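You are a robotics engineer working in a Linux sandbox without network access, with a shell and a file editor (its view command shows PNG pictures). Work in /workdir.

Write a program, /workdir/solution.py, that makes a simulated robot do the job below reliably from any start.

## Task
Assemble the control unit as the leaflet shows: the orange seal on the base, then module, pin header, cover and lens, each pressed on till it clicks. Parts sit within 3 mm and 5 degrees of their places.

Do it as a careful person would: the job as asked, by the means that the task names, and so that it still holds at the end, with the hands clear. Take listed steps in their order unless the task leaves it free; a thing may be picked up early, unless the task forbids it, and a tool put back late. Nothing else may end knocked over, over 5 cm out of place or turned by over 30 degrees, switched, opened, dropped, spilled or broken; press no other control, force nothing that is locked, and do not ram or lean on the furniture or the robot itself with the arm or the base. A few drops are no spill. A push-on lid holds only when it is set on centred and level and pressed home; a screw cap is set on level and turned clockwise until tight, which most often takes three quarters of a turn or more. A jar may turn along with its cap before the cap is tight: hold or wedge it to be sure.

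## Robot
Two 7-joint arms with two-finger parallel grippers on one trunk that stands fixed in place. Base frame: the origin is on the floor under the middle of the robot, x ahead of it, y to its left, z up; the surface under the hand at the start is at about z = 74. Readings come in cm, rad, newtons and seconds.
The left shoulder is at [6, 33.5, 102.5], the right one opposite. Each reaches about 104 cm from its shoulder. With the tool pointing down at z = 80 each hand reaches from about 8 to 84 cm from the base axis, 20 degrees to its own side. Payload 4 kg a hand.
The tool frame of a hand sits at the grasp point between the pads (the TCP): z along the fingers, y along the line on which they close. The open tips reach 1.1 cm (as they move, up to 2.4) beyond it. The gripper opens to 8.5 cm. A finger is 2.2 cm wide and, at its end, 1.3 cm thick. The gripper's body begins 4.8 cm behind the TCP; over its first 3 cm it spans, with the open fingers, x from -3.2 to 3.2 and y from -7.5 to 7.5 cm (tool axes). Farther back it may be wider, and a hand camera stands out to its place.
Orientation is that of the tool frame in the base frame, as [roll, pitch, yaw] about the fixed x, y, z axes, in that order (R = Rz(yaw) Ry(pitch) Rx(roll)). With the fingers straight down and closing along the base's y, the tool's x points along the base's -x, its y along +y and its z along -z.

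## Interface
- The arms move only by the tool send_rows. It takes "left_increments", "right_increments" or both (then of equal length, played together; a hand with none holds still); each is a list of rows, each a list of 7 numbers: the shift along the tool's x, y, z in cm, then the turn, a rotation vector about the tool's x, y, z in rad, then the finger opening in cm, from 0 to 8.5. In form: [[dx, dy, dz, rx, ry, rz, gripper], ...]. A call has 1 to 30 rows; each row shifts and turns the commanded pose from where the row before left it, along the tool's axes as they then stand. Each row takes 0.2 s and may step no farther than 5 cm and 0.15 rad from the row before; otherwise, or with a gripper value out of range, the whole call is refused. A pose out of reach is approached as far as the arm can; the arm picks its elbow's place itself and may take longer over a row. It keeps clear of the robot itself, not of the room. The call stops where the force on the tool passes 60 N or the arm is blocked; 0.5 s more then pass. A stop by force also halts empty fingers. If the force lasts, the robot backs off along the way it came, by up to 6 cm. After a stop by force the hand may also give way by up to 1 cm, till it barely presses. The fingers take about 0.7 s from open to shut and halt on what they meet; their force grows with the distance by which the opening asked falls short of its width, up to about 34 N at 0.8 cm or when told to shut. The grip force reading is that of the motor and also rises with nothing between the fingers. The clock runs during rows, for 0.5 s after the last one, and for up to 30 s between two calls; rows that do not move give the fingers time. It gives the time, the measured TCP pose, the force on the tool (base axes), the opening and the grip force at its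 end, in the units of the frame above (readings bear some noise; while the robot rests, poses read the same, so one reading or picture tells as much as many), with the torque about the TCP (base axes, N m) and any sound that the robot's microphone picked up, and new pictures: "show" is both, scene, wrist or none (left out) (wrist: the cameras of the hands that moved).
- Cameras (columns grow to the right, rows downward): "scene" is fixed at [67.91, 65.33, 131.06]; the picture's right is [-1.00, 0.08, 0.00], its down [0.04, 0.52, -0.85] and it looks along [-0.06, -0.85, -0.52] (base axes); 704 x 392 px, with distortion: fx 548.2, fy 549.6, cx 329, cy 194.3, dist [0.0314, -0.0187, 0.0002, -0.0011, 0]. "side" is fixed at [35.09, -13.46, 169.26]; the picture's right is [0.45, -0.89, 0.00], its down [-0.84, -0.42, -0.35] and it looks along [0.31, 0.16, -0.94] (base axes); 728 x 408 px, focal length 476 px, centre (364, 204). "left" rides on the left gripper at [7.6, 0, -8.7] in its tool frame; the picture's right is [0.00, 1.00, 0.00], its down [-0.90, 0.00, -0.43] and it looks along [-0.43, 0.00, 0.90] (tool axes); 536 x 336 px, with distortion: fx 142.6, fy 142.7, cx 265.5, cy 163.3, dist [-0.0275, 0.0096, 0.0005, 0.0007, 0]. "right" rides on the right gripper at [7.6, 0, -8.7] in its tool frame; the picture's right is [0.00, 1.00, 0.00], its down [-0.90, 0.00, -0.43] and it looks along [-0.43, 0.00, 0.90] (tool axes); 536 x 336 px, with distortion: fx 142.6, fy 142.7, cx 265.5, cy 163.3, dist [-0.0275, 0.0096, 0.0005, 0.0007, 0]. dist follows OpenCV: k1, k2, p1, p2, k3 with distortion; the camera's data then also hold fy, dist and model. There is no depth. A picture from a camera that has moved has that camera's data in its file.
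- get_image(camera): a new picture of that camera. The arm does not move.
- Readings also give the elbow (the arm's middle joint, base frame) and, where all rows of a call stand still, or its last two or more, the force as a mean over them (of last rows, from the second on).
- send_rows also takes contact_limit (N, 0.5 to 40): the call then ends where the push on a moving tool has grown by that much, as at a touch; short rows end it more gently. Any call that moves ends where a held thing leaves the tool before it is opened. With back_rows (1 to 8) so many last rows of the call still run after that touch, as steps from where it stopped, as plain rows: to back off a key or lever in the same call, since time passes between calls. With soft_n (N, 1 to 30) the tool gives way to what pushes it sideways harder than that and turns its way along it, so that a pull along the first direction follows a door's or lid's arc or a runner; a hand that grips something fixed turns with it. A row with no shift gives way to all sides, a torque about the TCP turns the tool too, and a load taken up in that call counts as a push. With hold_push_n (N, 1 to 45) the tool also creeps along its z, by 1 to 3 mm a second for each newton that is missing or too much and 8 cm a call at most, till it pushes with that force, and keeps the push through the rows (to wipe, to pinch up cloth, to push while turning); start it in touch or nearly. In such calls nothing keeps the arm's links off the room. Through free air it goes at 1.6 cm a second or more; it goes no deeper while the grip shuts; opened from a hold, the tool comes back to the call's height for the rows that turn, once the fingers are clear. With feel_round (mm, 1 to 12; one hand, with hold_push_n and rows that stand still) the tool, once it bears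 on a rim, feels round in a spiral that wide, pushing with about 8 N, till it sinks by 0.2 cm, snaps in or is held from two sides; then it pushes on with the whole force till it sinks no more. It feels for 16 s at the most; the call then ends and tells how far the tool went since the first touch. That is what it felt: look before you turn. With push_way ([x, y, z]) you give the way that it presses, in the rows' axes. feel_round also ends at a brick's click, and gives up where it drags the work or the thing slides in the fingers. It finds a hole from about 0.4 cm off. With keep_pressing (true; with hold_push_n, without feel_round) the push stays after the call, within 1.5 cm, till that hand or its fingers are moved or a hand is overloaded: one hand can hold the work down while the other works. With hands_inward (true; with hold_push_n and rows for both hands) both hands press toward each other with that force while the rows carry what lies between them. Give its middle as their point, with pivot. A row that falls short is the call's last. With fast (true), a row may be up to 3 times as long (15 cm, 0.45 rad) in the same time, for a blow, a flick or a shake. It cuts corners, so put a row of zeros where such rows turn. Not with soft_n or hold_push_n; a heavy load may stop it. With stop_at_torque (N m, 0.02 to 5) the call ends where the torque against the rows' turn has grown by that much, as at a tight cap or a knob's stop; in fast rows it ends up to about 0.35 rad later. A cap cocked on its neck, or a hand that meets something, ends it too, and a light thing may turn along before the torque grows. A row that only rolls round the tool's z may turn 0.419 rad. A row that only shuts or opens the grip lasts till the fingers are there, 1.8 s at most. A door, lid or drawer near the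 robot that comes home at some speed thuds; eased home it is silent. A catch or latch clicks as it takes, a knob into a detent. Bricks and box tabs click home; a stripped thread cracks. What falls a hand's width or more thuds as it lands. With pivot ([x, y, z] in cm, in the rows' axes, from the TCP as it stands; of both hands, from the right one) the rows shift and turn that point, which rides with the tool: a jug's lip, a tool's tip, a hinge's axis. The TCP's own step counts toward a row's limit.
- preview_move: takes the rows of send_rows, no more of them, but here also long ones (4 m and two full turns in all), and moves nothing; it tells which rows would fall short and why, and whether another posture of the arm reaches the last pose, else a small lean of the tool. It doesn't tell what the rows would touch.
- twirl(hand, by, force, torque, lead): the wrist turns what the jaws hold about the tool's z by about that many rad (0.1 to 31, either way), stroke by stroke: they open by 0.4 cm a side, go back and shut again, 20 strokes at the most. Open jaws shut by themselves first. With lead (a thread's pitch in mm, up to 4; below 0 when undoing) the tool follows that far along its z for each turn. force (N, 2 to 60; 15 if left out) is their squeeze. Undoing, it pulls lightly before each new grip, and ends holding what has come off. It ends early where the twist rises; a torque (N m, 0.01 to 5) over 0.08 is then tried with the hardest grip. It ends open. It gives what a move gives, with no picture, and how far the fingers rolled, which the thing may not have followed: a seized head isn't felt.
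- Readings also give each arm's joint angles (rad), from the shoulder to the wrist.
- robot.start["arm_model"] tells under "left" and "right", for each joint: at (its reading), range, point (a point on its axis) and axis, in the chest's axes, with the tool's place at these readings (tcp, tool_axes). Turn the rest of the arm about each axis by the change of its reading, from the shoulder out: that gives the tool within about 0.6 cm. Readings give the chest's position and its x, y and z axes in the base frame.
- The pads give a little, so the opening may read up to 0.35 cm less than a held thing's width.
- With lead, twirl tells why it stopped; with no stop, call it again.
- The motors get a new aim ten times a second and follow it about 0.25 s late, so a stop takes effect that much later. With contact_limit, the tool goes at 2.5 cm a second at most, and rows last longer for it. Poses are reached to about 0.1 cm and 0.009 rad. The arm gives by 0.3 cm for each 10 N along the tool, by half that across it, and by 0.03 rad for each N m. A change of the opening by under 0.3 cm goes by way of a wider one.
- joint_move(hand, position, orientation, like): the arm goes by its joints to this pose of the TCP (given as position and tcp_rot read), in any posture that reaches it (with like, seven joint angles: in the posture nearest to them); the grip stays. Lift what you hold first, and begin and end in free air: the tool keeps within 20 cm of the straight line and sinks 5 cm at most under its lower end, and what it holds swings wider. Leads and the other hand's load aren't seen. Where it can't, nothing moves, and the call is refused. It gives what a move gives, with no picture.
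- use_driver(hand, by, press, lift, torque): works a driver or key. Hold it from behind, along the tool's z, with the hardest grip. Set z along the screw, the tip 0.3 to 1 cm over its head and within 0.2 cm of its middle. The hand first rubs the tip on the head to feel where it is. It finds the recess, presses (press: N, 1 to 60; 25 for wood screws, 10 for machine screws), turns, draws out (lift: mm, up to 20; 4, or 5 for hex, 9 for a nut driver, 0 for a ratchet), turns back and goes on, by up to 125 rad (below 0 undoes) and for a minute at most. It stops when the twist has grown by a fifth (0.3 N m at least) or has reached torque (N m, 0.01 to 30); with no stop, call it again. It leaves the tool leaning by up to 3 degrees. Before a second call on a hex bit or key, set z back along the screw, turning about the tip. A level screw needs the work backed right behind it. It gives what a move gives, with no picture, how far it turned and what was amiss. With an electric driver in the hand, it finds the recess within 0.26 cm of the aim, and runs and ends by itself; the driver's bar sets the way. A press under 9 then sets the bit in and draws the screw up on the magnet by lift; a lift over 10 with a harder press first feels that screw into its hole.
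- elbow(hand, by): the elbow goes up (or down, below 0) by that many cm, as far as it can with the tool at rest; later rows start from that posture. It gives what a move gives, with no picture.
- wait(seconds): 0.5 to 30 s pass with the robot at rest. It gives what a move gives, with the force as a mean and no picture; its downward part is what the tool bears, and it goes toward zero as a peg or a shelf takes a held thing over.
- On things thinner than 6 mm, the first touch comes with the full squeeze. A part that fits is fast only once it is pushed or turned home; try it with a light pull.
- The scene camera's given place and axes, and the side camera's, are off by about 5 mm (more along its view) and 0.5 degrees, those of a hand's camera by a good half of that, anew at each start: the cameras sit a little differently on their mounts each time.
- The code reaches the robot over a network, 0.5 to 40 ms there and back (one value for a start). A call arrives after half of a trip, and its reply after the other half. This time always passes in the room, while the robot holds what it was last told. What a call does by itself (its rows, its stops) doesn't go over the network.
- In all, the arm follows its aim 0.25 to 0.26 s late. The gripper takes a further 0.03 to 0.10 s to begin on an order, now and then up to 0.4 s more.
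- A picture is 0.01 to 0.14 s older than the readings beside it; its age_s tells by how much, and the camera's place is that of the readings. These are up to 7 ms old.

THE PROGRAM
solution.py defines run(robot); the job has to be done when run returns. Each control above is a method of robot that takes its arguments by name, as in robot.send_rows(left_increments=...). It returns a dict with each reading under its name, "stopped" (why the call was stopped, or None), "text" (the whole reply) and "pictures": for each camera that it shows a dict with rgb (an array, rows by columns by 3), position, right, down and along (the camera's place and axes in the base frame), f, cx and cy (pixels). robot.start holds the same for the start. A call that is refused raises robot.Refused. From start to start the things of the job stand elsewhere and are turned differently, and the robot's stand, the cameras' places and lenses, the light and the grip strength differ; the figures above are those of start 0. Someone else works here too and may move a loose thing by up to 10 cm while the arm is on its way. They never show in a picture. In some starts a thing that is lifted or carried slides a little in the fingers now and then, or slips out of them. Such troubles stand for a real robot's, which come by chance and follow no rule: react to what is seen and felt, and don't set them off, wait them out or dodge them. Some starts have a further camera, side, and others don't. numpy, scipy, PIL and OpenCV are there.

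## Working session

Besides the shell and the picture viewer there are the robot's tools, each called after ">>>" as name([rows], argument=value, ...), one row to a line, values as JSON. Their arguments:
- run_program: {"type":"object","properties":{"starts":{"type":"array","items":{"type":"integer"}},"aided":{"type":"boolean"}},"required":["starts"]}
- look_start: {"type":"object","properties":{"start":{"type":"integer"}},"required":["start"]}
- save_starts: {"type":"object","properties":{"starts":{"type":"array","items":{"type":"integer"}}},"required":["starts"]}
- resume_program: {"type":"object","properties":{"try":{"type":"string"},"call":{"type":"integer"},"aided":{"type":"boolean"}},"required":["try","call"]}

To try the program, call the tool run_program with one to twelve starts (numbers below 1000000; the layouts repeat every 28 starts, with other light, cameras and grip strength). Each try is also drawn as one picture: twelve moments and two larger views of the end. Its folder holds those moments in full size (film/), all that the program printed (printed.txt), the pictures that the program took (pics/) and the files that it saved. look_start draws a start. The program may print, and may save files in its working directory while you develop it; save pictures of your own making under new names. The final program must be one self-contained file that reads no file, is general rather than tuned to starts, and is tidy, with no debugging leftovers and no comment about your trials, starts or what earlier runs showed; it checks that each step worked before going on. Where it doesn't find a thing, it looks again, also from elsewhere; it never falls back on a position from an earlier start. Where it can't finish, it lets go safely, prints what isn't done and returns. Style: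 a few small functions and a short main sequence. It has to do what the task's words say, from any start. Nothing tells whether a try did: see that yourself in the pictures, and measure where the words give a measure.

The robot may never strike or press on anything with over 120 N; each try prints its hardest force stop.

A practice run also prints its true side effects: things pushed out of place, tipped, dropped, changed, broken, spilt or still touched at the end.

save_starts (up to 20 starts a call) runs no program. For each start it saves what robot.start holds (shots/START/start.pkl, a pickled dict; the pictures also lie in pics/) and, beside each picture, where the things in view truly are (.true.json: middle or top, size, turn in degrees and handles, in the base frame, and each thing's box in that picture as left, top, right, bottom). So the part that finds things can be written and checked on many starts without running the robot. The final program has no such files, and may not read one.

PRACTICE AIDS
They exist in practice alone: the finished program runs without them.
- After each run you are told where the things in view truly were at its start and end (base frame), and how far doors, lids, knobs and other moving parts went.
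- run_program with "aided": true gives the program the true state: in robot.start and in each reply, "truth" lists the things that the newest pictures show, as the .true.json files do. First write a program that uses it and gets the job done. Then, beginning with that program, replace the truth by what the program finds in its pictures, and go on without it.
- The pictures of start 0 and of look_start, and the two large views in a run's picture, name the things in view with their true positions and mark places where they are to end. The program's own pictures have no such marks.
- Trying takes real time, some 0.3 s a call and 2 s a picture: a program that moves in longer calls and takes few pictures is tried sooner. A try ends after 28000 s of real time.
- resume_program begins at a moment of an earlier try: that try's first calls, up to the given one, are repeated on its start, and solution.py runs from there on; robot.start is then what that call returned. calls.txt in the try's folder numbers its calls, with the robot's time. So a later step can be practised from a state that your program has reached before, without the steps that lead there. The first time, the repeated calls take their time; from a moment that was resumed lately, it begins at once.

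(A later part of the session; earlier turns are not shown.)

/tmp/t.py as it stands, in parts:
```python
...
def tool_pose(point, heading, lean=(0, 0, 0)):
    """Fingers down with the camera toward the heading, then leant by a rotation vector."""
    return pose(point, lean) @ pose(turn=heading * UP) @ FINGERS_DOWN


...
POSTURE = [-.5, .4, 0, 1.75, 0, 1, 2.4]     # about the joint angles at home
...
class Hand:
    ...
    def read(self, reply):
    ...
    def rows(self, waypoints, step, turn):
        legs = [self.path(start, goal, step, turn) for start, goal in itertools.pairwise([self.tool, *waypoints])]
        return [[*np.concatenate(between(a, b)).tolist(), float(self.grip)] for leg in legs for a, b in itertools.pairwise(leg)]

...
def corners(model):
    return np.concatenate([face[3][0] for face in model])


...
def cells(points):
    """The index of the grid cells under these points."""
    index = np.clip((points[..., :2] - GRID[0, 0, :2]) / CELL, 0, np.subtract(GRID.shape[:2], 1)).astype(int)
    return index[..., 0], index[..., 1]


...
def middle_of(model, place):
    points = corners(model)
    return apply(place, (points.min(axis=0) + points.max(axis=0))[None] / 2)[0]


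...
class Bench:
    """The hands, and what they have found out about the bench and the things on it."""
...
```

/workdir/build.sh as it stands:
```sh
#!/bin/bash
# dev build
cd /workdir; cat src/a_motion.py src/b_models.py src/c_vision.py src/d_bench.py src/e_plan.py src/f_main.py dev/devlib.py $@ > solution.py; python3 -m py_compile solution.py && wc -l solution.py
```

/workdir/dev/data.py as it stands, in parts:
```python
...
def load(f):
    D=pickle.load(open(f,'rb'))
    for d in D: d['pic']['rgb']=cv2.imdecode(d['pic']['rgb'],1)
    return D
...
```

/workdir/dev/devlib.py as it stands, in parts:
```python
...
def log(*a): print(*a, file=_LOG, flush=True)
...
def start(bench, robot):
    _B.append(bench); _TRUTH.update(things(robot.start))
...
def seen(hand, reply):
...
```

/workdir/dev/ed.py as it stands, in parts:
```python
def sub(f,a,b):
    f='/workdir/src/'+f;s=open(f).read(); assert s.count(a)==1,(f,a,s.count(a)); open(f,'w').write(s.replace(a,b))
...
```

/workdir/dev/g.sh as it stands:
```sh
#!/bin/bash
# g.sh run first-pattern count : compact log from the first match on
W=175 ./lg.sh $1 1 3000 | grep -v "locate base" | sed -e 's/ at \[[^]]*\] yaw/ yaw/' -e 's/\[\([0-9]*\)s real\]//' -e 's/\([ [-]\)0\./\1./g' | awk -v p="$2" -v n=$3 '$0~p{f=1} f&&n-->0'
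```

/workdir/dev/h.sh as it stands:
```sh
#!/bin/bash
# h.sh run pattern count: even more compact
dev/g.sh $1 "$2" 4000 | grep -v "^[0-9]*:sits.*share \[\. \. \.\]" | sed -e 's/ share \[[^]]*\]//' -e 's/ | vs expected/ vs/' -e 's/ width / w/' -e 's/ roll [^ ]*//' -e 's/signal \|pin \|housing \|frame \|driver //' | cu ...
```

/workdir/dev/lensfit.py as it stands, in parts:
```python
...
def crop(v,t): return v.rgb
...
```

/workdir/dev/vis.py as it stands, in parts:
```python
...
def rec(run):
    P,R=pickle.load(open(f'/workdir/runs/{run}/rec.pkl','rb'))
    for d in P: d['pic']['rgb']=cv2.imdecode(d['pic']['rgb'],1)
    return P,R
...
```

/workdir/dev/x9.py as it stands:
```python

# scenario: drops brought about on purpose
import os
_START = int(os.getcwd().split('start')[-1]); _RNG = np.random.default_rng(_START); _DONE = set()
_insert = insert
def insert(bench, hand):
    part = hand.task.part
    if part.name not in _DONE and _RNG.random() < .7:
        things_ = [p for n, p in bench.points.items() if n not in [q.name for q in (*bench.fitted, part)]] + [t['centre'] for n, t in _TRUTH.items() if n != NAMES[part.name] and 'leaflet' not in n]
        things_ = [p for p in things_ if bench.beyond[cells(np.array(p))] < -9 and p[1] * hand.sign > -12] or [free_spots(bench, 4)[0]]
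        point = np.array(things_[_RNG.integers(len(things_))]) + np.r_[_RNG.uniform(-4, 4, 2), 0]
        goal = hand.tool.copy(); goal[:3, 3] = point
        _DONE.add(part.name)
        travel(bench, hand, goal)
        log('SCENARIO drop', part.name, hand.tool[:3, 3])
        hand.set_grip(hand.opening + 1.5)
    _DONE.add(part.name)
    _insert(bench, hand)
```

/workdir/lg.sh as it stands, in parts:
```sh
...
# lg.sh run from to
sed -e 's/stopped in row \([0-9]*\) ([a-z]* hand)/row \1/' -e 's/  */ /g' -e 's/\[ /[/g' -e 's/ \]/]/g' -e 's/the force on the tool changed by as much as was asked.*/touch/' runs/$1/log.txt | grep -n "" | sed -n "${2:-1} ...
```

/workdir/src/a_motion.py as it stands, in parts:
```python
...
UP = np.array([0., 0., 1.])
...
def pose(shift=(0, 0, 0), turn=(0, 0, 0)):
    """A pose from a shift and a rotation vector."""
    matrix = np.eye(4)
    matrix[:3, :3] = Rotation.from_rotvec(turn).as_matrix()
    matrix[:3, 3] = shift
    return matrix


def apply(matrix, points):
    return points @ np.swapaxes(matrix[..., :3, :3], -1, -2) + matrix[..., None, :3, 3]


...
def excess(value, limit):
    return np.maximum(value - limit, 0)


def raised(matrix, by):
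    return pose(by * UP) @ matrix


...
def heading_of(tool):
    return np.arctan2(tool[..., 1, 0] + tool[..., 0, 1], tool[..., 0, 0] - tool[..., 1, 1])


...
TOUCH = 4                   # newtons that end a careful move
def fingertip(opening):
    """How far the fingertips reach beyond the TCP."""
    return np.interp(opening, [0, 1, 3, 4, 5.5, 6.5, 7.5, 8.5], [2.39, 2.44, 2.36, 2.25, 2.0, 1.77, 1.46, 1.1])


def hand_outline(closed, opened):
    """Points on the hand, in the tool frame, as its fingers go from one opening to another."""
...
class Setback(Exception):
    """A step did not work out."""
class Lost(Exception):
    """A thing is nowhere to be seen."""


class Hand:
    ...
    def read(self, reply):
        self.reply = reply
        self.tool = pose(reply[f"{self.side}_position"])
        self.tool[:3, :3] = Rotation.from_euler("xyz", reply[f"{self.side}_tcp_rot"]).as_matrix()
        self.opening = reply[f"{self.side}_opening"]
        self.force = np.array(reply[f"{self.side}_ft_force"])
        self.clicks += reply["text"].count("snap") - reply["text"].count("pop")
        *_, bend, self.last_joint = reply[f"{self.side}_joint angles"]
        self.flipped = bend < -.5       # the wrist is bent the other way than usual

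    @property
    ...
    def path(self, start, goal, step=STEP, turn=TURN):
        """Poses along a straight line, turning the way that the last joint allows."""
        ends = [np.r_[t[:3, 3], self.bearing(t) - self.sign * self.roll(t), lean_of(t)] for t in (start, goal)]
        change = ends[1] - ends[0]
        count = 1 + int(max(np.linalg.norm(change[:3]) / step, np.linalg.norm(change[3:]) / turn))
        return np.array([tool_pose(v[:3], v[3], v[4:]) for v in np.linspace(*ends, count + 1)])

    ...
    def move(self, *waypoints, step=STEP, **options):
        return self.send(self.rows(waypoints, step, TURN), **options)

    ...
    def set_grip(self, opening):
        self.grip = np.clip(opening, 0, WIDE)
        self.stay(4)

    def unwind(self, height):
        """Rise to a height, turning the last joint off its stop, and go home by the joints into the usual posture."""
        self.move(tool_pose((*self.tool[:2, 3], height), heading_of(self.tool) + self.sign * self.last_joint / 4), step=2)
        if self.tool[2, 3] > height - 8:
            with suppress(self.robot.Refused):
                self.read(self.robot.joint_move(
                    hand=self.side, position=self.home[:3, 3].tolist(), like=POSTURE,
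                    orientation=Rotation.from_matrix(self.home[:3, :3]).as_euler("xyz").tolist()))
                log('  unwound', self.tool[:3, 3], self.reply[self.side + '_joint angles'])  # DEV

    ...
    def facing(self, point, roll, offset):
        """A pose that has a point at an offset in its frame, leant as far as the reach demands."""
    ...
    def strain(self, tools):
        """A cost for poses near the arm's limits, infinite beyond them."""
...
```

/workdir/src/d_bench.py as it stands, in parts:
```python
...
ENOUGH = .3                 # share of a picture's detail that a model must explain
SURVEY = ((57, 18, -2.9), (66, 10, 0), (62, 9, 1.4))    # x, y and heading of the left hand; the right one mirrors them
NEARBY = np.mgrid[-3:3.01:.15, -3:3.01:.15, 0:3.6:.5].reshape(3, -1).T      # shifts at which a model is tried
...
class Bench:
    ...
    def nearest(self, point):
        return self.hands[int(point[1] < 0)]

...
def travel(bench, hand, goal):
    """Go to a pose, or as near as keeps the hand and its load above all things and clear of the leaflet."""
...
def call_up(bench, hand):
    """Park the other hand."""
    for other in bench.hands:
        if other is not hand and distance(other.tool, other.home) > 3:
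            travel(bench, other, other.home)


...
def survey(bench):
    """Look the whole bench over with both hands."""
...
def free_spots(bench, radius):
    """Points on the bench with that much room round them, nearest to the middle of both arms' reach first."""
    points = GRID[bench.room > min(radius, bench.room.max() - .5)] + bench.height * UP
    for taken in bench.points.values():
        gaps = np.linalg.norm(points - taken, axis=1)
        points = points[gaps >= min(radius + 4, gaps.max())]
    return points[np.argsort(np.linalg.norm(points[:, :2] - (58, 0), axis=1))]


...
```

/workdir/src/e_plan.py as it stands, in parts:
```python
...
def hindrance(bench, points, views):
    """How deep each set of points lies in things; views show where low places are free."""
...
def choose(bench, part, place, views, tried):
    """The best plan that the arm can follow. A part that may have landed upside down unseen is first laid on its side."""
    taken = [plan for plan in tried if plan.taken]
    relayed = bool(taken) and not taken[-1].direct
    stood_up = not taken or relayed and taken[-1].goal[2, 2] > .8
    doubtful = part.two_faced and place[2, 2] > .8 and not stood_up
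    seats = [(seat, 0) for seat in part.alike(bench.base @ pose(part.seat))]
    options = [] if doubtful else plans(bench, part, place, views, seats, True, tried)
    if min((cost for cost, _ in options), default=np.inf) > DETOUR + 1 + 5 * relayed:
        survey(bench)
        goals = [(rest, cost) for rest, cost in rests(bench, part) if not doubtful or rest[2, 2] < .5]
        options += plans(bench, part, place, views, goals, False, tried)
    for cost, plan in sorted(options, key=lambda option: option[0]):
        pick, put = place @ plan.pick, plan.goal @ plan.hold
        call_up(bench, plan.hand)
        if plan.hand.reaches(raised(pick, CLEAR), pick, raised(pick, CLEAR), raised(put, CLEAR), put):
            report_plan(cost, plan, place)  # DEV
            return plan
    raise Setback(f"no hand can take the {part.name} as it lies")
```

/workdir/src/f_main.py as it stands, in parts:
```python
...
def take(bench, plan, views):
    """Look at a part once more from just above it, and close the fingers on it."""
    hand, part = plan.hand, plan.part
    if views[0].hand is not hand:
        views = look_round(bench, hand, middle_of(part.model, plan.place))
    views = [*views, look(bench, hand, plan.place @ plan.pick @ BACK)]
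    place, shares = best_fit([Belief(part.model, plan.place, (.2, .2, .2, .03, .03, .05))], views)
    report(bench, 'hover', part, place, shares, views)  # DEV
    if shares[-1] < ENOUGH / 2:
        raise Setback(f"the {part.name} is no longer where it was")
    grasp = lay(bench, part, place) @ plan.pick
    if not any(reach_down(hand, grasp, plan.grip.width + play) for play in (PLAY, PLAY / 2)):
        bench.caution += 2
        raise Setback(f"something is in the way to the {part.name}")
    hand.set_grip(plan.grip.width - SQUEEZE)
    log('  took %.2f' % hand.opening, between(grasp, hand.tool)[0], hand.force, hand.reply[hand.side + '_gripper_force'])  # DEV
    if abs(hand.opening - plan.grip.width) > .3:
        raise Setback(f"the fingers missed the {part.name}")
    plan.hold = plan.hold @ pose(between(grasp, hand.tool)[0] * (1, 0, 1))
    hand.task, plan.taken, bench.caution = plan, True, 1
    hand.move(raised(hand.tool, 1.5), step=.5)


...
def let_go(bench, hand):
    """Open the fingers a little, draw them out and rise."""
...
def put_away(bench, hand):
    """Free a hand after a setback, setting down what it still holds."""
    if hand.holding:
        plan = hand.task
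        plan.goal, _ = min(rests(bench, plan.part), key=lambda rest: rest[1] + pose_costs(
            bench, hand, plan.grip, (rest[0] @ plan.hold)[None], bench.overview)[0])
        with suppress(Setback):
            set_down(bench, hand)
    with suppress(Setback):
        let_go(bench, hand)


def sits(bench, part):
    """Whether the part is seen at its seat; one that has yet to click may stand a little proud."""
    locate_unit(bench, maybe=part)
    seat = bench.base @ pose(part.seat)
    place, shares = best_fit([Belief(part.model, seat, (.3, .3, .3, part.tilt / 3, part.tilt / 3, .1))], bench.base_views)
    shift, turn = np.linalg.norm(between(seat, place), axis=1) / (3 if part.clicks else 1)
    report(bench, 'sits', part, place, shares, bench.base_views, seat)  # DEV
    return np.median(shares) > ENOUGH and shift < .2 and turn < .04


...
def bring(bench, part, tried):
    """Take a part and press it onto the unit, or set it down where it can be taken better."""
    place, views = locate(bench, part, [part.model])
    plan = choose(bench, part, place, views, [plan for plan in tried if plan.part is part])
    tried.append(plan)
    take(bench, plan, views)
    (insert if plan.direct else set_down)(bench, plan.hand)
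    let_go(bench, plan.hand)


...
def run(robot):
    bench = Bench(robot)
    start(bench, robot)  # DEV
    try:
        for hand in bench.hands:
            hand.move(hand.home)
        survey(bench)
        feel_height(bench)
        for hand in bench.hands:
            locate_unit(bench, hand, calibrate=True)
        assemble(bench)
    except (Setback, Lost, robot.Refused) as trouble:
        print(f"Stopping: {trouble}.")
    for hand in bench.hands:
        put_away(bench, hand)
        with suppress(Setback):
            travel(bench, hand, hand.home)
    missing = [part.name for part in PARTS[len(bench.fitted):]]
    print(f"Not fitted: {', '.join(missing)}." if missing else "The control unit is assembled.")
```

```bash
cd /workdir && python3 - <<'E'
import pickle,numpy as np,glob
np.set_printoptions(precision=2,suppress=True,linewidth=170)
Q=[]
for f in sorted(glob.glob('shots/*/start.pkl')):
    s=pickle.load(open(f,'rb')); n=int(f.split('/')[1])
    for side in('left','right'):
        Q.append(np.r_[s[side+'_position'][0],abs(s[side+'_position'][1]),s[side+'_position'][2],s[side+'_joint angles']])
        if n>=2000: print(n,side,np.array(s[side+'_position']),np.array(s[side+'_tcp_rot']),np.array(s[side+'_joint angles']))
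Q=np.array(Q); print(len(Q)); print(Q.min(0)); print(np.median(Q,0)); print(Q.max(0))
E
```

```text
2001 left [ 52.1   15.35 103.61] [-3.14  0.    3.14] [-0.04  0.55 -0.72  1.28  0.36  1.44  2.49]
2001 right [ 45.92 -29.07 106.12] [-3.14  0.   -3.14] [-0.75  0.6  -1.46  1.52  0.6   1.54  2.44]
2002 left [ 45.59   6.05 100.37] [-3.14  0.   -3.14] [ 0.37  0.47 -0.36  1.42  0.16  1.28  2.4 ]
2002 right [ 42.61 -33.79 107.82] [-3.14  0.    3.14] [ 2.08 -0.67  1.36  1.64  0.65  1.65  2.42]
2006 left [ 45.9   29.07 102.21] [-3.14  0.    3.14] [ 2.33 -0.84  1.4   1.68  0.83  1.62  2.2 ]
2006 right [ 44.77 -10.46 104.71] [ 3.14  0.   -3.14] [ 0.15  0.4  -0.57  1.42  0.21  1.38  2.42]
2011 left [52.33 14.62 98.89] [-3.14  0.   -3.14] [ 0.04  0.56 -0.57  1.38  0.3   1.29  2.52]
2011 right [ 49.81 -21.73 100.19] [-3.14  0.    3.14] [-0.36  0.57 -1.02  1.51  0.49  1.34  2.45]
64
[37.31  1.97 97.82 -0.75 -0.84 -1.47  1.21 -0.67  1.2  -2.78]
[ 49.2   21.94 102.4   -0.11   0.53  -0.7    1.46   0.33   1.39   2.48]
[ 56.74  44.3  108.7    2.33   0.73   1.4    1.68   0.83   1.65   2.71]
```

```bash
cd /workdir && cat > dev/x10.py <<'E'

def run(robot):
    bench = Bench(robot)
    for hand in bench.hands:
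        q = lambda: np.array(hand.reply[hand.side + '_joint angles'])
        if q()[1] > 0: continue
        def jm(tool, like):
            try:
                hand.read(robot.joint_move(hand=hand.side, position=tool[:3, 3].tolist(), like=list(like), orientation=Rotation.from_matrix(tool[:3, :3]).as_euler("xyz").tolist()))
                print('ok', tool[:3, 3], q(), hand.reply['time_s'], hand.reply['text'].split('\n')[0][:200])
            except robot.Refused as e: print('refused', tool[:3, 3], q(), str(e)[:400])
        print(q())
        far = tool_pose((70, 0, 90), -.5 * hand.sign)
        print(robot.preview_move(**{f"{hand.side}_increments": hand.rows([far], 25, .7)})['text'][:700])
        jm(hand.tool, POSTURE)
        jm(hand.home, POSTURE)
        if q()[1] < 0: jm(tool_pose((70, 0, 105), -.5 * hand.sign), [.4, .9, 0, .8, 0, 1.4, 0])
E
./build.sh dev/x10.py
```

```text
1296 solution.py
```

>>> run_program(starts=[2002,2006], aided=true)

```text
start 2002: the program ran to its end; ended at 10 s after 3 calls; force stops 0; side effects: none; picture: runs/031_start2002/film.png
truly, at the start (base frame, cm): housing base middle [63.0, -12.4, 74.7], turned 151.0 degrees; frame seal middle [60.5, 22.9, 74.2], turned -171.0 degrees; driver module middle [74.3, -13.9, 74.8], turned -116.0 degrees; pin header middle [48.4, -0.1, 75.8], turned -25.0 degrees; housing cover middle [58.1, -32.2, 75.5], turned -143.0 degrees; signal lens middle [57.5, -25.1, 74.8], turned 19.0 degrees; seal rest middle [56.5, 13.0, 74.5], turned -90.0 degrees; header stand middle [68.5, 14.0, 74.6], turned -90.0 degrees; lens stand middle [69.5, -24.0, 74.6], turned -90.0 degrees
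truly, at the end (base frame, cm): housing base middle [63.0, -12.4, 74.7], turned 151.0 degrees; frame seal middle [60.5, 22.9, 74.2], turned -171.0 degrees; driver module middle [74.3, -13.9, 74.8], turned -116.0 degrees; pin header middle [48.4, -0.1, 75.8], turned -25.0 degrees; housing cover middle [58.1, -32.2, 75.5], turned -143.0 degrees; signal lens middle [57.5, -25.1, 74.8], turned 19.0 degrees; seal rest middle [56.5, 13.0, 74.5], turned -90.0 degrees; header stand middle [68.5, 14.0, 74.6], turned -90.0 degrees
[ 2.08 -0.67  1.36  1.64  0.65  1.65  2.42]
right hand would fall short: row 3, 4 (row 3: joint 1 at its end (1 is at the shoulder); short by 1.8 cm and 0.105 rad; no clear posture reaches the last pose from here; it does with the tool turned by [0.122, -0.227, 0.0] rad about the base axes)
ok [ 42.61 -33.79 107.82] [-0.52  0.18 -0.6   1.59  0.11  1.4   3.05] 7.4 time_s: 7.4
ok [ 42. -55.  93.] [-0.61  0.4  -0.07  1.76  0.03  0.99  2.53] 9.8 time_s: 9.8

start 2006: the program ran to its end; ended at 9 s after 3 calls; force stops 0; side effects: none; picture: runs/031_start2006/film.png
truly, at the start (base frame, cm): housing base middle [70.1, 2.5, 74.7], turned 1.0 degrees; frame seal middle [54.5, 6.8, 74.2], turned 84.0 degrees; driver module middle [61.5, 35.4, 74.8], turned 70.0 degrees; pin header middle [54.7, 38.2, 75.8], turned 0.0 degrees; housing cover middle [57.1, -6.8, 75.5], turned 142.0 degrees; signal lens middle [66.5, -19.9, 74.8], turned 163.0 degrees; seal rest middle [61.5, 23.0, 74.5], turned -90.0 degrees; header stand middle [73.5, 24.0, 74.6], turned -90.0 degrees; lens stand middle [74.5, -14.0, 74.6], turned -90.0 degrees
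truly, at the end (base frame, cm): housing base middle [70.1, 2.5, 74.7], turned 1.0 degrees; frame seal middle [54.5, 6.8, 74.2], turned 84.0 degrees; driver module middle [61.5, 35.4, 74.8], turned 70.0 degrees; pin header middle [54.7, 38.2, 75.8], turned 0.0 degrees; housing cover middle [57.1, -6.8, 75.5], turned 142.0 degrees; signal lens middle [66.5, -19.9, 74.8], turned 163.0 degrees; seal rest middle [61.5, 23.0, 74.5], turned -90.0 degrees; lens stand middle [74.5, -14.0, 74.6], turned -90.0 degrees
[ 2.33 -0.84  1.4   1.68  0.83  1.62  2.2 ]
left hand would fall short: row 3, 4 (row 3: joint 1 at its end (1 is at the shoulder); short by 3.0 cm and 0.209 rad; no clear posture reaches the last pose from here; it does with the tool turned by [-0.122, -0.227, 0.0] rad about the base axes)
ok [ 45.9   29.07 102.21] [-0.19  0.27 -0.38  1.64  0.11  1.25  2.94] 7.2 time_s: 7.2
ok [42. 55. 93.] [-0.57  0.39 -0.03  1.77  0.01  0.98  2.54] 9.1 time_s: 9.1
```

```bash
cd /workdir && python3 - <<'E'
from PIL import Image
im=Image.open('runs/031_start2006/film.png'); im.crop((0,0,1280,600)).resize((960,450)).save('pics/m.png')
E
```

```text
(no output)
```

View /workdir/pics/m.png

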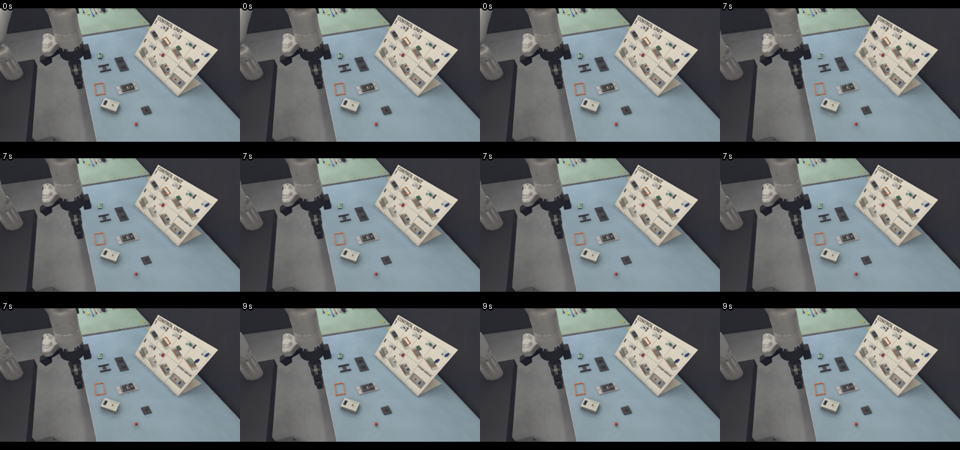

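```bash
cd /workdir && W=170 dev/h.sh 029_start2004 'seal\|preview' 14 2>/dev/null; cat dev/crop.py | head -30; python3 - <<'E'
import pickle,numpy as np,glob
np.set_printoptions(precision=2,suppress=True,linewidth=170)
Q=[]
for f in glob.glob('runs/02[3467]_*/rec.pkl'):
    P,R=pickle.load(open(f,'rb')); Q+=[p['q'] for p in P]
Q=np.array(Q); print(len(Q)); print(np.percentile(Q,[0,.2,50,99.8,100],axis=0))
E
```

```text
5:locate seal r #15 yaw 146 tilt .1 | err [.07 .09 .02] yaw 0 true tilt 0
6:PLAN seal cost 3.24 right w5.8 hold [.6 . 2.24] lean 18/18 direct True 
7:hover seal r #16 yaw 146 tilt .3 | err [.08 .08 .02] yaw 0 true tilt 0
8: took 5.74 [-. -.02 -.06] [-.4 -.4 .1] 21.3
9:SCENARIO drop seal [81.02 -16.47 82.43]
10:SETBACK the seal has slipped out of the fingers
11: moved seal [78.2, -7.2, 74.2] -> [80.2, -17.2, 76.1] -34.0 42
14:locate seal r #22 yaw 146 tilt 42.2 | err [.11 .1 -.08] yaw 0 true tilt 42
15:SETBACK no hand can take the seal as it lies
18:locate seal r #34 yaw 147 tilt 42.1 | err [.1 .06 -.02] yaw 1 true tilt 42
19:SETBACK no hand can take the seal as it lies
22:locate seal r #46 yaw 147 tilt 42.3 | err [.09 .08 -.02] yaw 1 true tilt 42
23:SETBACK no hand can take the seal as it lies
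26:locate seal r #58 yaw 147 tilt 42.2 | err [.08 .07 -.02] yaw 1 true tilt 42
# crop.py run:idx:part ... -> pics/m.png, crops round the true place
import sys;sys.path.insert(0,'/workdir/dev')
from vis import *
ims=[];cache={};labels=[]
for a in sys.argv[1:]:
    run,ks,n,*r=a.split(':');r=float(r[0]) if r else 4
    if run not in cache: cache[run]=rec(run)
    P,R=cache[run]
    for k in ks.split(','):
        d=P[int(k)];h=FH();h.balance=np.ones(3);h.tool=d['tool'];h.grip=d['grip'];v=hand_view(h,d['pic']);t=d['truth'][NAMES[n]]
        c=np.array([t['centre']]);p=v.project(c)[0];w=r*v.lens[0,0]/apply(np.linalg.inv(v.camera),c)[0,2];s=150/w
        ims.append(cv2.warpAffine(np.clip(v.rgb*1.3,0,255).astype(np.uint8),np.array([[s,0,150-s*p[0]],[0,s,150-s*p[1]]]),(300,300),flags=cv2.INTER_CUBIC));labels.append(f"{run[4:]} {k} t{t['tilt']}")
mont(ims,'pics/m.png',min(4,len(ims)),labels=labels)
3814
[[-1.    0.51 -1.92  0.16 -1.1  -1.11 -2.92]
 [-0.62  0.56 -1.68  0.42 -0.84 -0.28 -2.61]
 [ 0.34  0.95 -0.24  1.11  0.22  1.2   0.39]
 [ 1.57  1.87  1.25  1.98  1.73  1.76  2.59]
 [ 1.75  1.93  1.27  2.    2.34  1.94  2.75]]
```

```bash
cd /workdir && python3 dev/crop.py 029_start2004:20,21,22,26:seal:12
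```

```text
(no output)
```

View /workdir/pics/m.png

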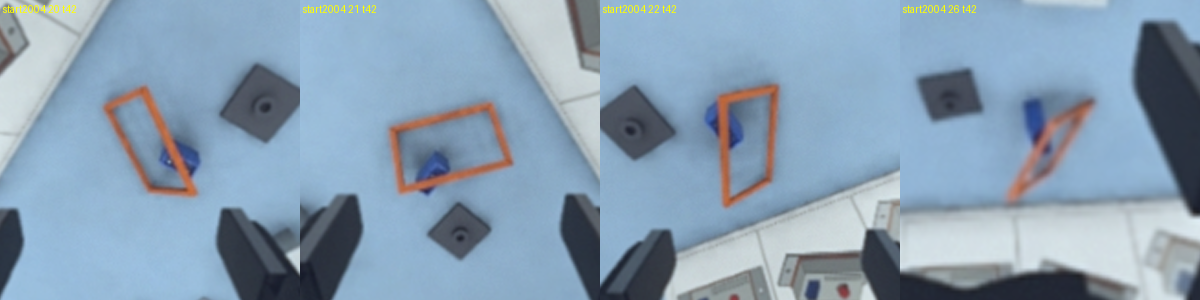

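```bash
cd /workdir && python3 - <<'E'
import sys; sys.path.insert(0,'dev')
from ed import *
sub('a_motion.py','''        *_, bend, self.last_joint = reply[f"{self.side}_joint angles"]
        self.flipped = bend < -.5       # the wrist is bent the other way than usual
''','''        _, shoulder, *_, wrist, self.last_joint = reply[f"{self.side}_joint angles"]
        self.flipped = shoulder < -.1 or wrist < -.5        # bent the other way than usual, which limits the reach
''')
sub('a_motion.py','''        """Rise to a height, turning the last joint off its stop, and go home by the joints into the usual posture."""
        self.move(tool_pose((*self.tool[:2, 3], height), heading_of(self.tool) + self.sign * self.last_joint / 4), step=2)
        if self.tool[2, 3] > height - 8:
''','''        """Rise to a height, turning the last joint off its stop, and go home by the joints into the usual posture."""
        if self.tool[2, 3] < height:
            self.move(raised(self.tool, 4), step=2)
            point = (*(.8 * self.tool + .2 * self.home)[:2, 3], height)
            self.move(tool_pose(point, heading_of(self.tool) + self.sign * self.last_joint / 4), step=2)
        if self.tool[2, 3] > height - 8:
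''')
sub('f_main.py','''            hand.move(hand.home)
        survey''','''            travel(bench, hand, hand.home)
        survey''')
sub('f_main.py','''        with suppress(Setback):
            if is_home''','''        with suppress(Setback, Lost):
            if is_home''')
sub('e_plan.py','''    """The best plan that the arm can follow. A part that may have landed upside down unseen is first laid on its side."""
''','''    """The best plan that the arm can follow, if any. A part that may be upside down unseen is first laid on its side."""
''')
sub('e_plan.py','''    raise Setback(f"no hand can take the {part.name} as it lies")
''','''    return None


def shoves(bench, hand, part, place, views):
    """(cost, tool, way) for closed fingers behind a part, which is to be pushed that way over the free bench."""
    middle, fingers = middle_of(part.model, place), hand_outline(0, 0)
    for angle, roll in itertools.product(np.arange(16) * np.pi / 8, (-1, 0, 1, 2)):
        way = np.array([np.cos(angle), np.sin(angle), 0])
        extent = (apply(place, corners(part.model)) - middle) @ way
        tool = hand.facing(middle + (extent.min() - 2) * way, roll, fingertip(0) * UP)
        tool = raised(tool, bench.height + .15 - apply(tool, fingers)[:, 2].min())
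        ahead = middle + (extent.max() + np.arange(1, 5)[:, None]) * way
        cost = hand.strain(tool) + hindrance(bench, apply(tool, fingers), views) + excess(2, bench.room[cells(ahead)]).sum()
        yield cost + .3 * np.linalg.norm(ahead[-1, :2] - MIDDLE), tool, way
''')
sub('d_bench.py','points[:, :2] - (58, 0), axis=1','points[:, :2] - MIDDLE, axis=1')
sub('d_bench.py','SURVEY = (','MIDDLE = (58, 0)            # of what both arms reach\nSURVEY = (')
sub('d_bench.py','''"""Points on the bench with that much room round them, nearest to the middle of both arms' reach first."""''','''"""Points on the bench with that much room round them, nearest to the middle first."""''')
sub('f_main.py','''    if abs(hand.opening - plan.grip.width) > .3:
''','''    if abs(hand.opening - plan.grip.width) > .3:
        bench.caution += 1
''')
sub('f_main.py','''def sits(bench, part):''','''def shove(bench, part, place, views):
    """Push a part a little way with closed fingers, to where it may be easier to take."""
    survey(bench)
    hand, bench.caution = bench.nearest(place[:3, 3]), 1
    cost, tool, way = min(shoves(bench, hand, part, place, views), key=lambda option: option[0])
    log('SHOVE', part.name, '%.1f' % cost, tool[:3, 3], way)  # DEV
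    if not np.isfinite(cost):
        raise Lost(f"the {part.name} is out of reach")
    call_up(bench, hand)
    travel(bench, hand, tool)
    hand.set_grip(0)
    hand.move(raised(tool, 1), step=.6, contact_limit=TOUCH)
    if not hand.move(tool, step=.2, contact_limit=TOUCH):
        hand.move(raised(hand.tool, .3))
    hand.move(pose(4 * way) @ hand.tool, step=.4, contact_limit=TOUCH)
    hand.move(pose(-way) @ hand.tool, step=.4, contact_limit=TOUCH)
    let_go(bench, hand)


def sits(bench, part):''')
sub('f_main.py','''    plan = choose(bench, part, place, views, [plan for plan in tried if plan.part is part])
''','''    plan = bench.caution < 9 and choose(bench, part, place, views, [plan for plan in tried if plan.part is part])
    if not plan:
        shove(bench, part, place, views)
        raise Setback(f"the {part.name} could not be taken as it lay")
''')
sub('a_motion.py','"""A thing is nowhere to be seen."""','"""A thing is nowhere to be seen, or out of reach."""')
E
cat >> dev/x9.py <<'E'
# and a shove where none is needed
_bring = bring; _SHOVED = set()
def bring(bench, part, tried):
    if part.name in _DONE and part.name not in _SHOVED and _START >= 2100:
        _SHOVED.add(part.name); bench.caution = 9
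    _bring(bench, part, tried)
E
./build.sh dev/x9.py
```

```text
1343 solution.py
```

>>> run_program(starts=[2002,2004,2006,2007,2011,2100,2101], aided=true)

```text
start 2002: the program ran to its end; ended at 928 s after 591 calls; force stops 0; side effects: none; picture: runs/032_start2002/film.png
truly, at the start (base frame, cm): housing base middle [63.0, -12.4, 74.7], turned 151.0 degrees; frame seal middle [60.5, 22.9, 74.2], turned -171.0 degrees; driver module middle [74.3, -13.9, 74.8], turned -116.0 degrees; pin header middle [48.4, -0.1, 75.8], turned -25.0 degrees; housing cover middle [58.1, -32.2, 75.5], turned -143.0 degrees; signal lens middle [57.5, -25.1, 74.8], turned 19.0 degrees; seal rest middle [56.5, 13.0, 74.5], turned -90.0 degrees; header stand middle [68.5, 14.0, 74.6], turned -90.0 degrees; lens stand middle [69.5, -24.0, 74.6], turned -90.0 degrees
truly, at the end (base frame, cm): housing base middle [55.4, -12.3, 74.7], turned 146.0 degrees; frame seal middle [55.5, -12.3, 74.7], turned 146.0 degrees; driver module middle [56.4, -13.0, 76.0], turned 146.0 degrees; pin header middle [53.1, -10.8, 76.8], turned -34.0 degrees; housing cover middle [55.4, -12.3, 76.4], turned 146.0 degrees; signal lens middle [56.6, -13.2, 78.2], turned -98.0 degrees
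Trying again: the header has slipped out of the fingers.
Trying again: the cover has slipped out of the fingers.
Trying again: the lens has slipped out of the fingers.
The control unit is assembled.

start 2004: the program ran to its end; ended at 1674 s after 1022 calls; force stops 0; side effects: none; picture: runs/032_start2004/film.png
truly, at the start (base frame, cm): housing base middle [60.6, -2.6, 74.7], turned -179.0 degrees; frame seal middle [78.2, -7.2, 74.2], turned -34.0 degrees; driver module middle [53.9, 7.5, 74.8], turned 68.0 degrees; pin header middle [77.7, -17.8, 75.8], turned -86.0 degrees; housing cover middle [62.7, -12.8, 75.5], turned 162.0 degrees; signal lens middle [70.8, 0.8, 74.8], turned 112.0 degrees; seal rest middle [61.5, 13.0, 74.5], turned -90.0 degrees; header stand middle [73.5, 14.0, 74.6], turned -90.0 degrees; lens stand middle [74.5, -24.0, 74.6], turned -90.0 degrees
truly, at the end (base frame, cm): housing base middle [60.9, -2.1, 74.7], turned -179.0 degrees; frame seal middle [60.9, -2.1, 74.7], turned 1.0 degrees; driver module middle [62.1, -2.0, 76.0], turned -179.0 degrees; pin header middle [58.2, -2.1, 76.8], turned 1.0 degrees; housing cover middle [60.9, -2.1, 76.4], turned -179.0 degrees; signal lens middle [62.4, -2.0, 78.2], turned -164.0 degrees
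Trying again: the seal has slipped out of the fingers.
Trying again: the seal could not be taken as it lay.
Trying again: the module has slipped out of the fingers.
Trying again: the header has slipped out of the fingers.
Trying again: the header does not go home.
Trying again: the header has slipped out of the fingers.
Trying again: the lens has slipped out of the fingers.
The control unit is assembled.

start 2006: the program ran to its end; ended at 899 s after 566 calls; force stops 0; side effects: none; picture: runs/032_start2006/film.png
truly, at the start (base frame, cm): housing base middle [70.1, 2.5, 74.7], turned 1.0 degrees; frame seal middle [54.5, 6.8, 74.2], turned 84.0 degrees; driver module middle [61.5, 35.4, 74.8], turned 70.0 degrees; pin header middle [54.7, 38.2, 75.8], turned 0.0 degrees; housing cover middle [57.1, -6.8, 75.5], turned 142.0 degrees; signal lens middle [66.5, -19.9, 74.8], turned 163.0 degrees; seal rest middle [61.5, 23.0, 74.5], turned -90.0 degrees; header stand middle [73.5, 24.0, 74.6], turned -90.0 degrees; lens stand middle [74.5, -14.0, 74.6], turned -90.0 degrees
truly, at the end (base frame, cm): housing base middle [70.0, 2.6, 74.7], turned 2.0 degrees; frame seal middle [70.1, 2.5, 74.7], turned -178.0 degrees; driver module middle [68.8, 2.6, 76.0], turned 1.0 degrees; pin header middle [72.7, 2.7, 76.8], turned 1.0 degrees; housing cover middle [70.0, 2.6, 76.4], turned 2.0 degrees; signal lens middle [68.5, 2.5, 78.2], turned -79.0 degrees; seal rest middle [61.5, 23.0, 74.5], turned -90.0 degrees
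Trying again: the seal has slipped out of the fingers.
Trying again: the module has slipped out of the fingers.
Trying again: the cover has slipped out of the fingers.
The control unit is assembled.

start 2007: the program ran to its end; ended at 1385 s after 836 calls; force stops 0; side effects: none; picture: runs/032_start2007/film.png
truly, at the start (base frame, cm): housing base middle [66.2, 0.8, 74.7], turned 90.0 degrees; frame seal middle [61.0, 27.6, 75.0], turned -107.0 degrees; driver module middle [72.8, 25.1, 75.7], turned -105.0 degrees; pin header middle [72.1, 4.8, 75.8], turned -172.0 degrees; housing cover middle [55.0, 12.1, 75.5], turned -81.0 degrees; signal lens middle [75.4, 1.5, 74.8], turned -115.0 degrees; seal rest middle [61.5, 23.0, 74.5], turned -90.0 degrees; header stand middle [73.4, 24.0, 74.6], turned -87.0 degrees; lens stand middle [74.5, -14.0, 74.6], turned -90.0 degrees
truly, at the end (base frame, cm): housing base middle [66.0, 0.9, 74.7], turned 90.0 degrees; frame seal middle [66.0, 0.9, 74.7], turned -90.0 degrees; driver module middle [66.0, -0.3, 76.0], turned 90.0 degrees; pin header middle [66.0, 3.6, 76.8], turned -90.0 degrees; housing cover middle [66.0, 0.9, 76.4], turned 90.0 degrees; signal lens middle [66.1, -0.6, 78.2], turned 155.0 degrees; seal rest middle [61.5, 23.0, 74.5], turned -90.0 degrees
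Trying again: the module has slipped out of the fingers.
Trying again: something is in the way to the header.
Trying again: the header has slipped out of the fingers.
Trying again: the cover has slipped out of the fingers.
The control unit is assembled.

start 2011: the program ran to its end; ended at 1166 s after 683 calls; force stops 0; side effects: none; picture: runs/032_start2011/film.png
truly, at the start (base frame, cm): housing base middle [66.9, -15.5, 74.7], turned 80.0 degrees; frame seal middle [77.8, 36.2, 74.2], turned -172.0 degrees; driver module middle [58.5, 11.4, 74.8], turned -178.0 degrees; pin header middle [82.8, -0.2, 75.8], turned -152.0 degrees; housing cover middle [61.7, 2.6, 75.5], turned 32.0 degrees; signal lens middle [75.4, -22.5, 74.8], turned 12.0 degrees; seal rest middle [66.5, 23.0, 74.5], turned -90.0 degrees; header stand middle [78.5, 24.0, 74.6], turned -90.0 degrees; lens stand middle [79.5, -14.0, 74.6], turned -90.0 degrees
truly, at the end (base frame, cm): housing base middle [67.2, -15.3, 74.7], turned 81.0 degrees; frame seal middle [67.1, -15.2, 74.7], turned 81.0 degrees; driver module middle [67.0, -16.5, 76.0], turned 80.0 degrees; pin header middle [67.6, -12.6, 76.8], turned -100.0 degrees; housing cover middle [67.2, -15.3, 76.4], turned 81.0 degrees; signal lens middle [66.9, -16.8, 78.2], turned -25.0 degrees; seal rest middle [66.5, 23.0, 74.5], turned -90.0 degrees
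Trying again: the module has slipped out of the fingers.
Trying again: the header has slipped out of the fingers.
Trying again: the cover has slipped out of the fingers.
The control unit is assembled.

start 2100: the program ran to its end; ended at 2240 s after 1306 calls; force stops 0; side effects: none; picture: runs/032_start2100/film.png
truly, at the start (base frame, cm): housing base middle [56.0, -11.0, 74.7], turned -93.0 degrees; frame seal middle [50.5, 2.8, 74.2], turned 130.0 degrees; driver module middle [65.2, 2.8, 74.8], turned 156.0 degrees; pin header middle [60.0, 15.6, 76.8], turned 126.0 degrees; housing cover middle [71.9, -7.7, 75.5], turned 113.0 degrees; signal lens middle [49.1, -7.5, 74.8], turned -137.0 degrees; seal rest middle [56.5, 13.0, 74.5], turned -90.0 degrees; header stand middle [68.5, 14.0, 74.6], turned -90.0 degrees; lens stand middle [69.5, -24.0, 74.6], turned -90.0 degrees
truly, at the end (base frame, cm): housing base middle [56.1, -10.9, 74.7], turned -93.0 degrees; frame seal middle [56.0, -10.9, 74.7], turned -93.0 degrees; driver module middle [56.2, -9.7, 76.0], turned -94.0 degrees; pin header middle [55.9, -13.6, 76.8], turned -93.0 degrees; housing cover middle [56.1, -10.9, 76.4], turned -94.0 degrees; signal lens middle [56.2, -9.4, 78.2], turned -106.0 degrees
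Trying again: the seal has slipped out of the fingers.
Trying again: the seal could not be taken as it lay.
Trying again: the module has slipped out of the fingers.
Trying again: the module could not be taken as it lay.
Trying again: the header has slipped out of the fingers.
Trying again: the header could not be taken as it lay.
Trying again: something is in the way to the header.
Trying again: the header has slipped out of the fingers.
Trying again: the header has slipped out of the fingers.
Trying again: the fingers missed the header.
Trying again: the cover has slipped out of the fingers.
Trying again: the cover could not be taken as it lay.
Trying again: the lens has slipped out of the fingers.
Trying again: the lens could not be taken as it lay.
Trying again: the fingers missed the lens.
The control unit is assembled.

start 2101: the program ran to its end; ended at 1964 s after 1160 calls; force stops 0; side effects: none; picture: runs/032_start2101/film.png
truly, at the start (base frame, cm): housing base middle [56.8, -9.0, 74.7], turned -112.0 degrees; frame seal middle [59.3, 22.5, 74.9], turned -87.0 degrees; driver module middle [63.3, 4.7, 74.8], turned -54.0 degrees; pin header middle [73.2, 2.5, 75.8], turned -35.0 degrees; housing cover middle [48.2, 7.1, 75.5], turned -139.0 degrees; signal lens middle [68.4, -5.3, 74.8], turned 40.0 degrees; seal rest middle [55.7, 24.7, 74.5], turned -96.0 degrees; lens stand middle [69.5, -14.0, 74.6], turned -90.0 degrees; header stand middle [68.5, 24.0, 74.6], turned -90.0 degrees
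truly, at the end (base frame, cm): housing base middle [56.2, -8.7, 74.7], turned -111.0 degrees; frame seal middle [56.1, -8.8, 74.7], turned 69.0 degrees; driver module middle [56.6, -7.6, 76.0], turned -110.0 degrees; pin header middle [55.2, -11.2, 76.8], turned 70.0 degrees; housing cover middle [56.2, -8.7, 76.4], turned -110.0 degrees; signal lens middle [56.7, -7.3, 78.2], turned 62.0 degrees; seal rest middle [55.6, 24.8, 74.5], turned -96.0 degrees; brass stem middle [68.5, -85.5, 77.3], turned -90.0 degrees; header stand middle [68.5, 24.0, 74.6], turned -90.0 degrees
Trying again: the seal has slipped out of the fingers.
Trying again: the seal could not be taken as it lay.
Trying again: the module has slipped out of the fingers.
Trying again: the module could not be taken as it lay.
Trying again: the header has slipped out of the fingers.
Trying again: the header could not be taken as it lay.
Trying again: the fingers missed the header.
Trying again: something is in the way to the header.
Trying again: the cover has slipped out of the fingers.
Trying again: the cover could not be taken as it lay.
Trying again: the lens has slipped out of the fingers.
Trying again: the lens could not be taken as it lay.
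The control unit is assembled.
```

```bash
cd /workdir; cp src/*.py old/w7/; for s in 2004 2100 2101; do grep -a -A4 "^SHOVE" runs/032_start$s/log.txt | grep -a "SHOVE\|moved\|touch" | sed 's/  */ /g; s/stopped in //' | cut -c1-110; done; grep -a "unwound" runs/032_*/log.txt | cut -c6-120
```

```text
SHOVE seal 6.4 [ 85.39 -19.92 77.06] [-0.92 0.38 0. ]
 moved frame seal [80.2, -17.3, 76.1] -> [78.5, -16.3, 74.2] -47.0 0
 moved pin header [77.7, -17.8, 75.8] -> [77.5, -15.6, 74.7] -86.0 90
SHOVE seal 2.1 [52.04 20.05 76.54] [ 0.38 -0.92 0. ]
 moved frame seal [54.7, 13.5, 75.2] -> [56.4, 11.1, 75.2] 135.0 0
 moved seal rest [56.5, 13.0, 74.5] -> [56.9, 12.3, 74.5] -80.0 0
SHOVE module 0.8 [69.53 4.62 76.54] [-0.92 -0.38 0. ]
 moved driver module [65.2, 2.7, 74.8] -> [63.3, 2.2, 74.8] 123.0 8
SHOVE header 4.9 [61.85 11.99 76.54] [-1. 0. 0.]
 > left 848s [58.54 11.97 76.78] row 11 (left hand): touch
 > left 849s [58.85 11.94 76.77] row 3 (left hand): touch
 moved pin header [58.0, 11.9, 75.2] -> [55.4, 11.5, 75.2] -76.0 96
SHOVE cover 2.4 [ 68.62 -18.38 76.54] [-0.38 0.92 0. ]
 moved housing cover [65.8, -11.9, 75.5] -> [64.3, -9.1, 75.5] 82.0 177
SHOVE lens 3.9 [ 68.41 -13.77 76.54] [-0.71 0.71 0. ]
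 moved signal lens [66.3, -11.9, 74.7] -> [65.1, -8.6, 74.6] 86.0 90
SHOVE seal 10.4 [74.76 30.72 76.54] [-0.38 -0.92 0. ]
 moved frame seal [72.1, 24.0, 74.9] -> [71.7, 21.3, 74.9] -96.0 14
SHOVE module 4.7 [80.29 -6.84 76.74] [-0.92 0.38 0. ]
 moved driver module [76.5, -4.8, 74.9] -> [73.4, -3.7, 74.9] 107.0 180
SHOVE header 3.9 [ 61.48 -14.91 76.54] [0.38 0.92 0. ]
 moved pin header [62.9, -11.8, 74.7] -> [63.6, -8.4, 74.7] -4.0 90
SHOVE cover 3.7 [64.02 25.27 76.54] [-0. -1. 0.]
 moved housing cover [64.1, 18.1, 76.0] -> [63.9, 14.9, 75.6] -122.0 175
SHOVE lens 6.8 [ 46.9 -24.7 76.54] [0.38 0.92 0. ]
 moved signal lens [48.0, -22.2, 74.7] -> [50.0, -19.8, 74.6] -45.0 90
032_start2002/log.txt:  unwound [ 42.02 -55.    92.94] [-0.579, 0.393, -0.04, 1.766, 0.021, 0.983, 2.534]
032_start2004/log.txt:  unwound [42.02 55.01 93.04] [-0.586, 0.391, -0.045, 1.768, 0.021, 0.979, 2.531]
032_start2006/log.txt:  unwound [42.02 54.96 92.99] [-0.564, 0.393, -0.023, 1.766, 0.016, 0.984, 2.532]
032_start2011/log.txt:  unwound [ 41.97 -55.02  93.08] [-0.599, 0.394, -0.063, 1.761, 0.028, 0.991, 2.524]
032_start2101/log.txt:  unwound [42.04 54.95 93.05] [-0.574, 0.391, -0.031, 1.766, 0.014, 0.984, 2.538]
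```

>>> save_starts(starts=[31001,42002,53003,64004,75005,86006,97007,108008,219009,320010,431011,542012,653013,764014,875015,986016,7017,18018,29019,999999])

```text
shots/31001: start.pkl, pics/000_scene.true.json, pics/000_right.true.json, pics/000_left.true.json, pics/000_side.true.json
shots/42002: start.pkl, pics/000_scene.true.json, pics/000_right.true.json, pics/000_left.true.json, pics/000_side.true.json
shots/53003: start.pkl, pics/000_scene.true.json, pics/000_right.true.json, pics/000_left.true.json, pics/000_side.true.json
shots/64004: start.pkl, pics/000_scene.true.json, pics/000_right.true.json, pics/000_left.true.json, pics/000_side.true.json
shots/75005: start.pkl, pics/000_scene.true.json, pics/000_right.true.json, pics/000_left.true.json, pics/000_side.true.json
shots/86006: start.pkl, pics/000_scene.true.json, pics/000_right.true.json, pics/000_left.true.json, pics/000_side.true.json
shots/97007: start.pkl, pics/000_scene.true.json, pics/000_right.true.json, pics/000_left.true.json, pics/000_side.true.json
shots/108008: start.pkl, pics/000_scene.true.json, pics/000_right.true.json, pics/000_left.true.json, pics/000_side.true.json
shots/219009: start.pkl, pics/000_scene.true.json, pics/000_right.true.json, pics/000_left.true.json, pics/000_side.true.json
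shots/320010: start.pkl, pics/000_scene.true.json, pics/000_right.true.json, pics/000_left.true.json, pics/000_side.true.json
shots/431011: start.pkl, pics/000_scene.true.json, pics/000_right.true.json, pics/000_left.true.json, pics/000_side.true.json
shots/542012: start.pkl, pics/000_scene.true.json, pics/000_right.true.json, pics/000_left.true.json, pics/000_side.true.json
shots/653013: start.pkl, pics/000_scene.true.json, pics/000_right.true.json, pics/000_left.true.json, pics/000_side.true.json
shots/764014: start.pkl, pics/000_scene.true.json, pics/000_right.true.json, pics/000_left.true.json, pics/000_side.true.json
shots/875015: start.pkl, pics/000_scene.true.json, pics/000_right.true.json, pics/000_left.true.json, pics/000_side.true.json
shots/986016: start.pkl, pics/000_scene.true.json, pics/000_right.true.json, pics/000_left.true.json, pics/000_side.true.json
shots/7017: start.pkl, pics/000_scene.true.json, pics/000_right.true.json, pics/000_left.true.json, pics/000_side.true.json
shots/18018: start.pkl, pics/000_scene.true.json, pics/000_right.true.json, pics/000_left.true.json, pics/000_side.true.json
shots/29019: start.pkl, pics/000_scene.true.json, pics/000_right.true.json, pics/000_left.true.json, pics/000_side.true.json
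shots/999999: start.pkl, pics/000_scene.true.json, pics/000_right.true.json, pics/000_left.true.json, pics/000_side.true.json
```

```bash
cd /workdir && cat > dev/scan.py <<'E'
import pickle,numpy as np,glob,sys
np.set_printoptions(precision=2,suppress=True,linewidth=170)
Q=[];B=[]
for f in sorted(glob.glob('shots/*/start.pkl')):
    s=pickle.load(open(f,'rb')); n=int(f.split('/')[1])
    for side in('left','right'):
        q=np.array(s[side+'_joint angles']); p=s['pictures'][side]
        Q.append(np.r_[s[side+'_position'][0],s[side+'_position'][1]*(1 if side=='left' else -1),s[side+'_position'][2],q])
        B.append([n,p['f'],p['rgb'].mean(),*s['chest position']])
        if n>=int(sys.argv[1]) and (q[1]<.1 or q[5]<.5 or q[6]<0 or abs(q[4])>1.5): print(n,side,np.array(s[side+'_position']),q)
Q=np.array(Q);B=np.array(B); print(len(Q)//2); print(Q.min(0)); print(Q.max(0)); print(B.min(0),B.max(0)); print('dark',B[np.argsort(B[:,2])[:4]][:,[0,2]].ravel(),'bright',B[np.argsort(-B[:,2])[:4]][:,[0,2]].ravel())
E
python3 dev/scan.py 0
```

```text
11 left [53.25 33.06 99.22] [ 0.53  0.52  0.85  1.5  -0.39  1.3  -2.78]
14 right [ 56.35 -39.88  98.46] [ 0.48  0.73  1.18  1.39 -0.67  1.45 -2.46]
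18018 right [ 47.85 -36.4  104.17] [ 0.74  0.47  1.27  1.57 -0.45  1.43 -2.58]
19 left [ 51.39  35.93 108.17] [ 0.62  0.5   1.16  1.35 -0.45  1.58 -2.65]
2002 right [ 42.61 -33.79 107.82] [ 2.08 -0.67  1.36  1.64  0.65  1.65  2.42]
2006 left [ 45.9   29.07 102.21] [ 2.33 -0.84  1.4   1.68  0.83  1.62  2.2 ]
27 right [ 49.83 -38.06 100.22] [ 0.48  0.44  0.9   1.59 -0.36  1.28 -2.68]
29019 left [ 51.17  34.87 103.28] [ 0.64  0.5   1.09  1.49 -0.44  1.42 -2.67]
3 right [ 48.78 -39.39  99.5 ] [ 0.47  0.43  0.91  1.63 -0.35  1.25 -2.63]
31001 right [ 47.27 -38.13 104.21] [ 0.69  0.44  1.22  1.58 -0.41  1.41 -2.58]
5 right [ 56.74 -44.3   99.96] [ 0.35  0.72  1.12  1.31 -0.64  1.49 -2.43]
75005 right [ 49.54 -35.75 107.64] [ 0.69  0.47  1.22  1.43 -0.44  1.54 -2.64]
86006 left [ 52.    35.08 102.3 ] [ 0.52  0.47  0.89  1.48 -0.36  1.37 -2.75]
52
[37.31  1.97 97.82 -0.79 -0.84 -1.48  1.21 -0.67  1.2  -2.78]
[ 56.74  44.3  108.7    2.33   0.73   1.4    1.68   0.83   1.65   2.86]
[  0.   142.6   82.94  -0.02  -0.02 102.46] [999999.      142.6     139.55      0.02      0.02    102.5 ]
dark [     8.       82.94 108008.       85.87     27.       88.94     10.       89.58] bright [     3.      139.55 875015.      138.2      21.      134.84      6.      134.28]
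```

```bash
cd /workdir && ./build.sh
```

```text
1319 solution.py
```

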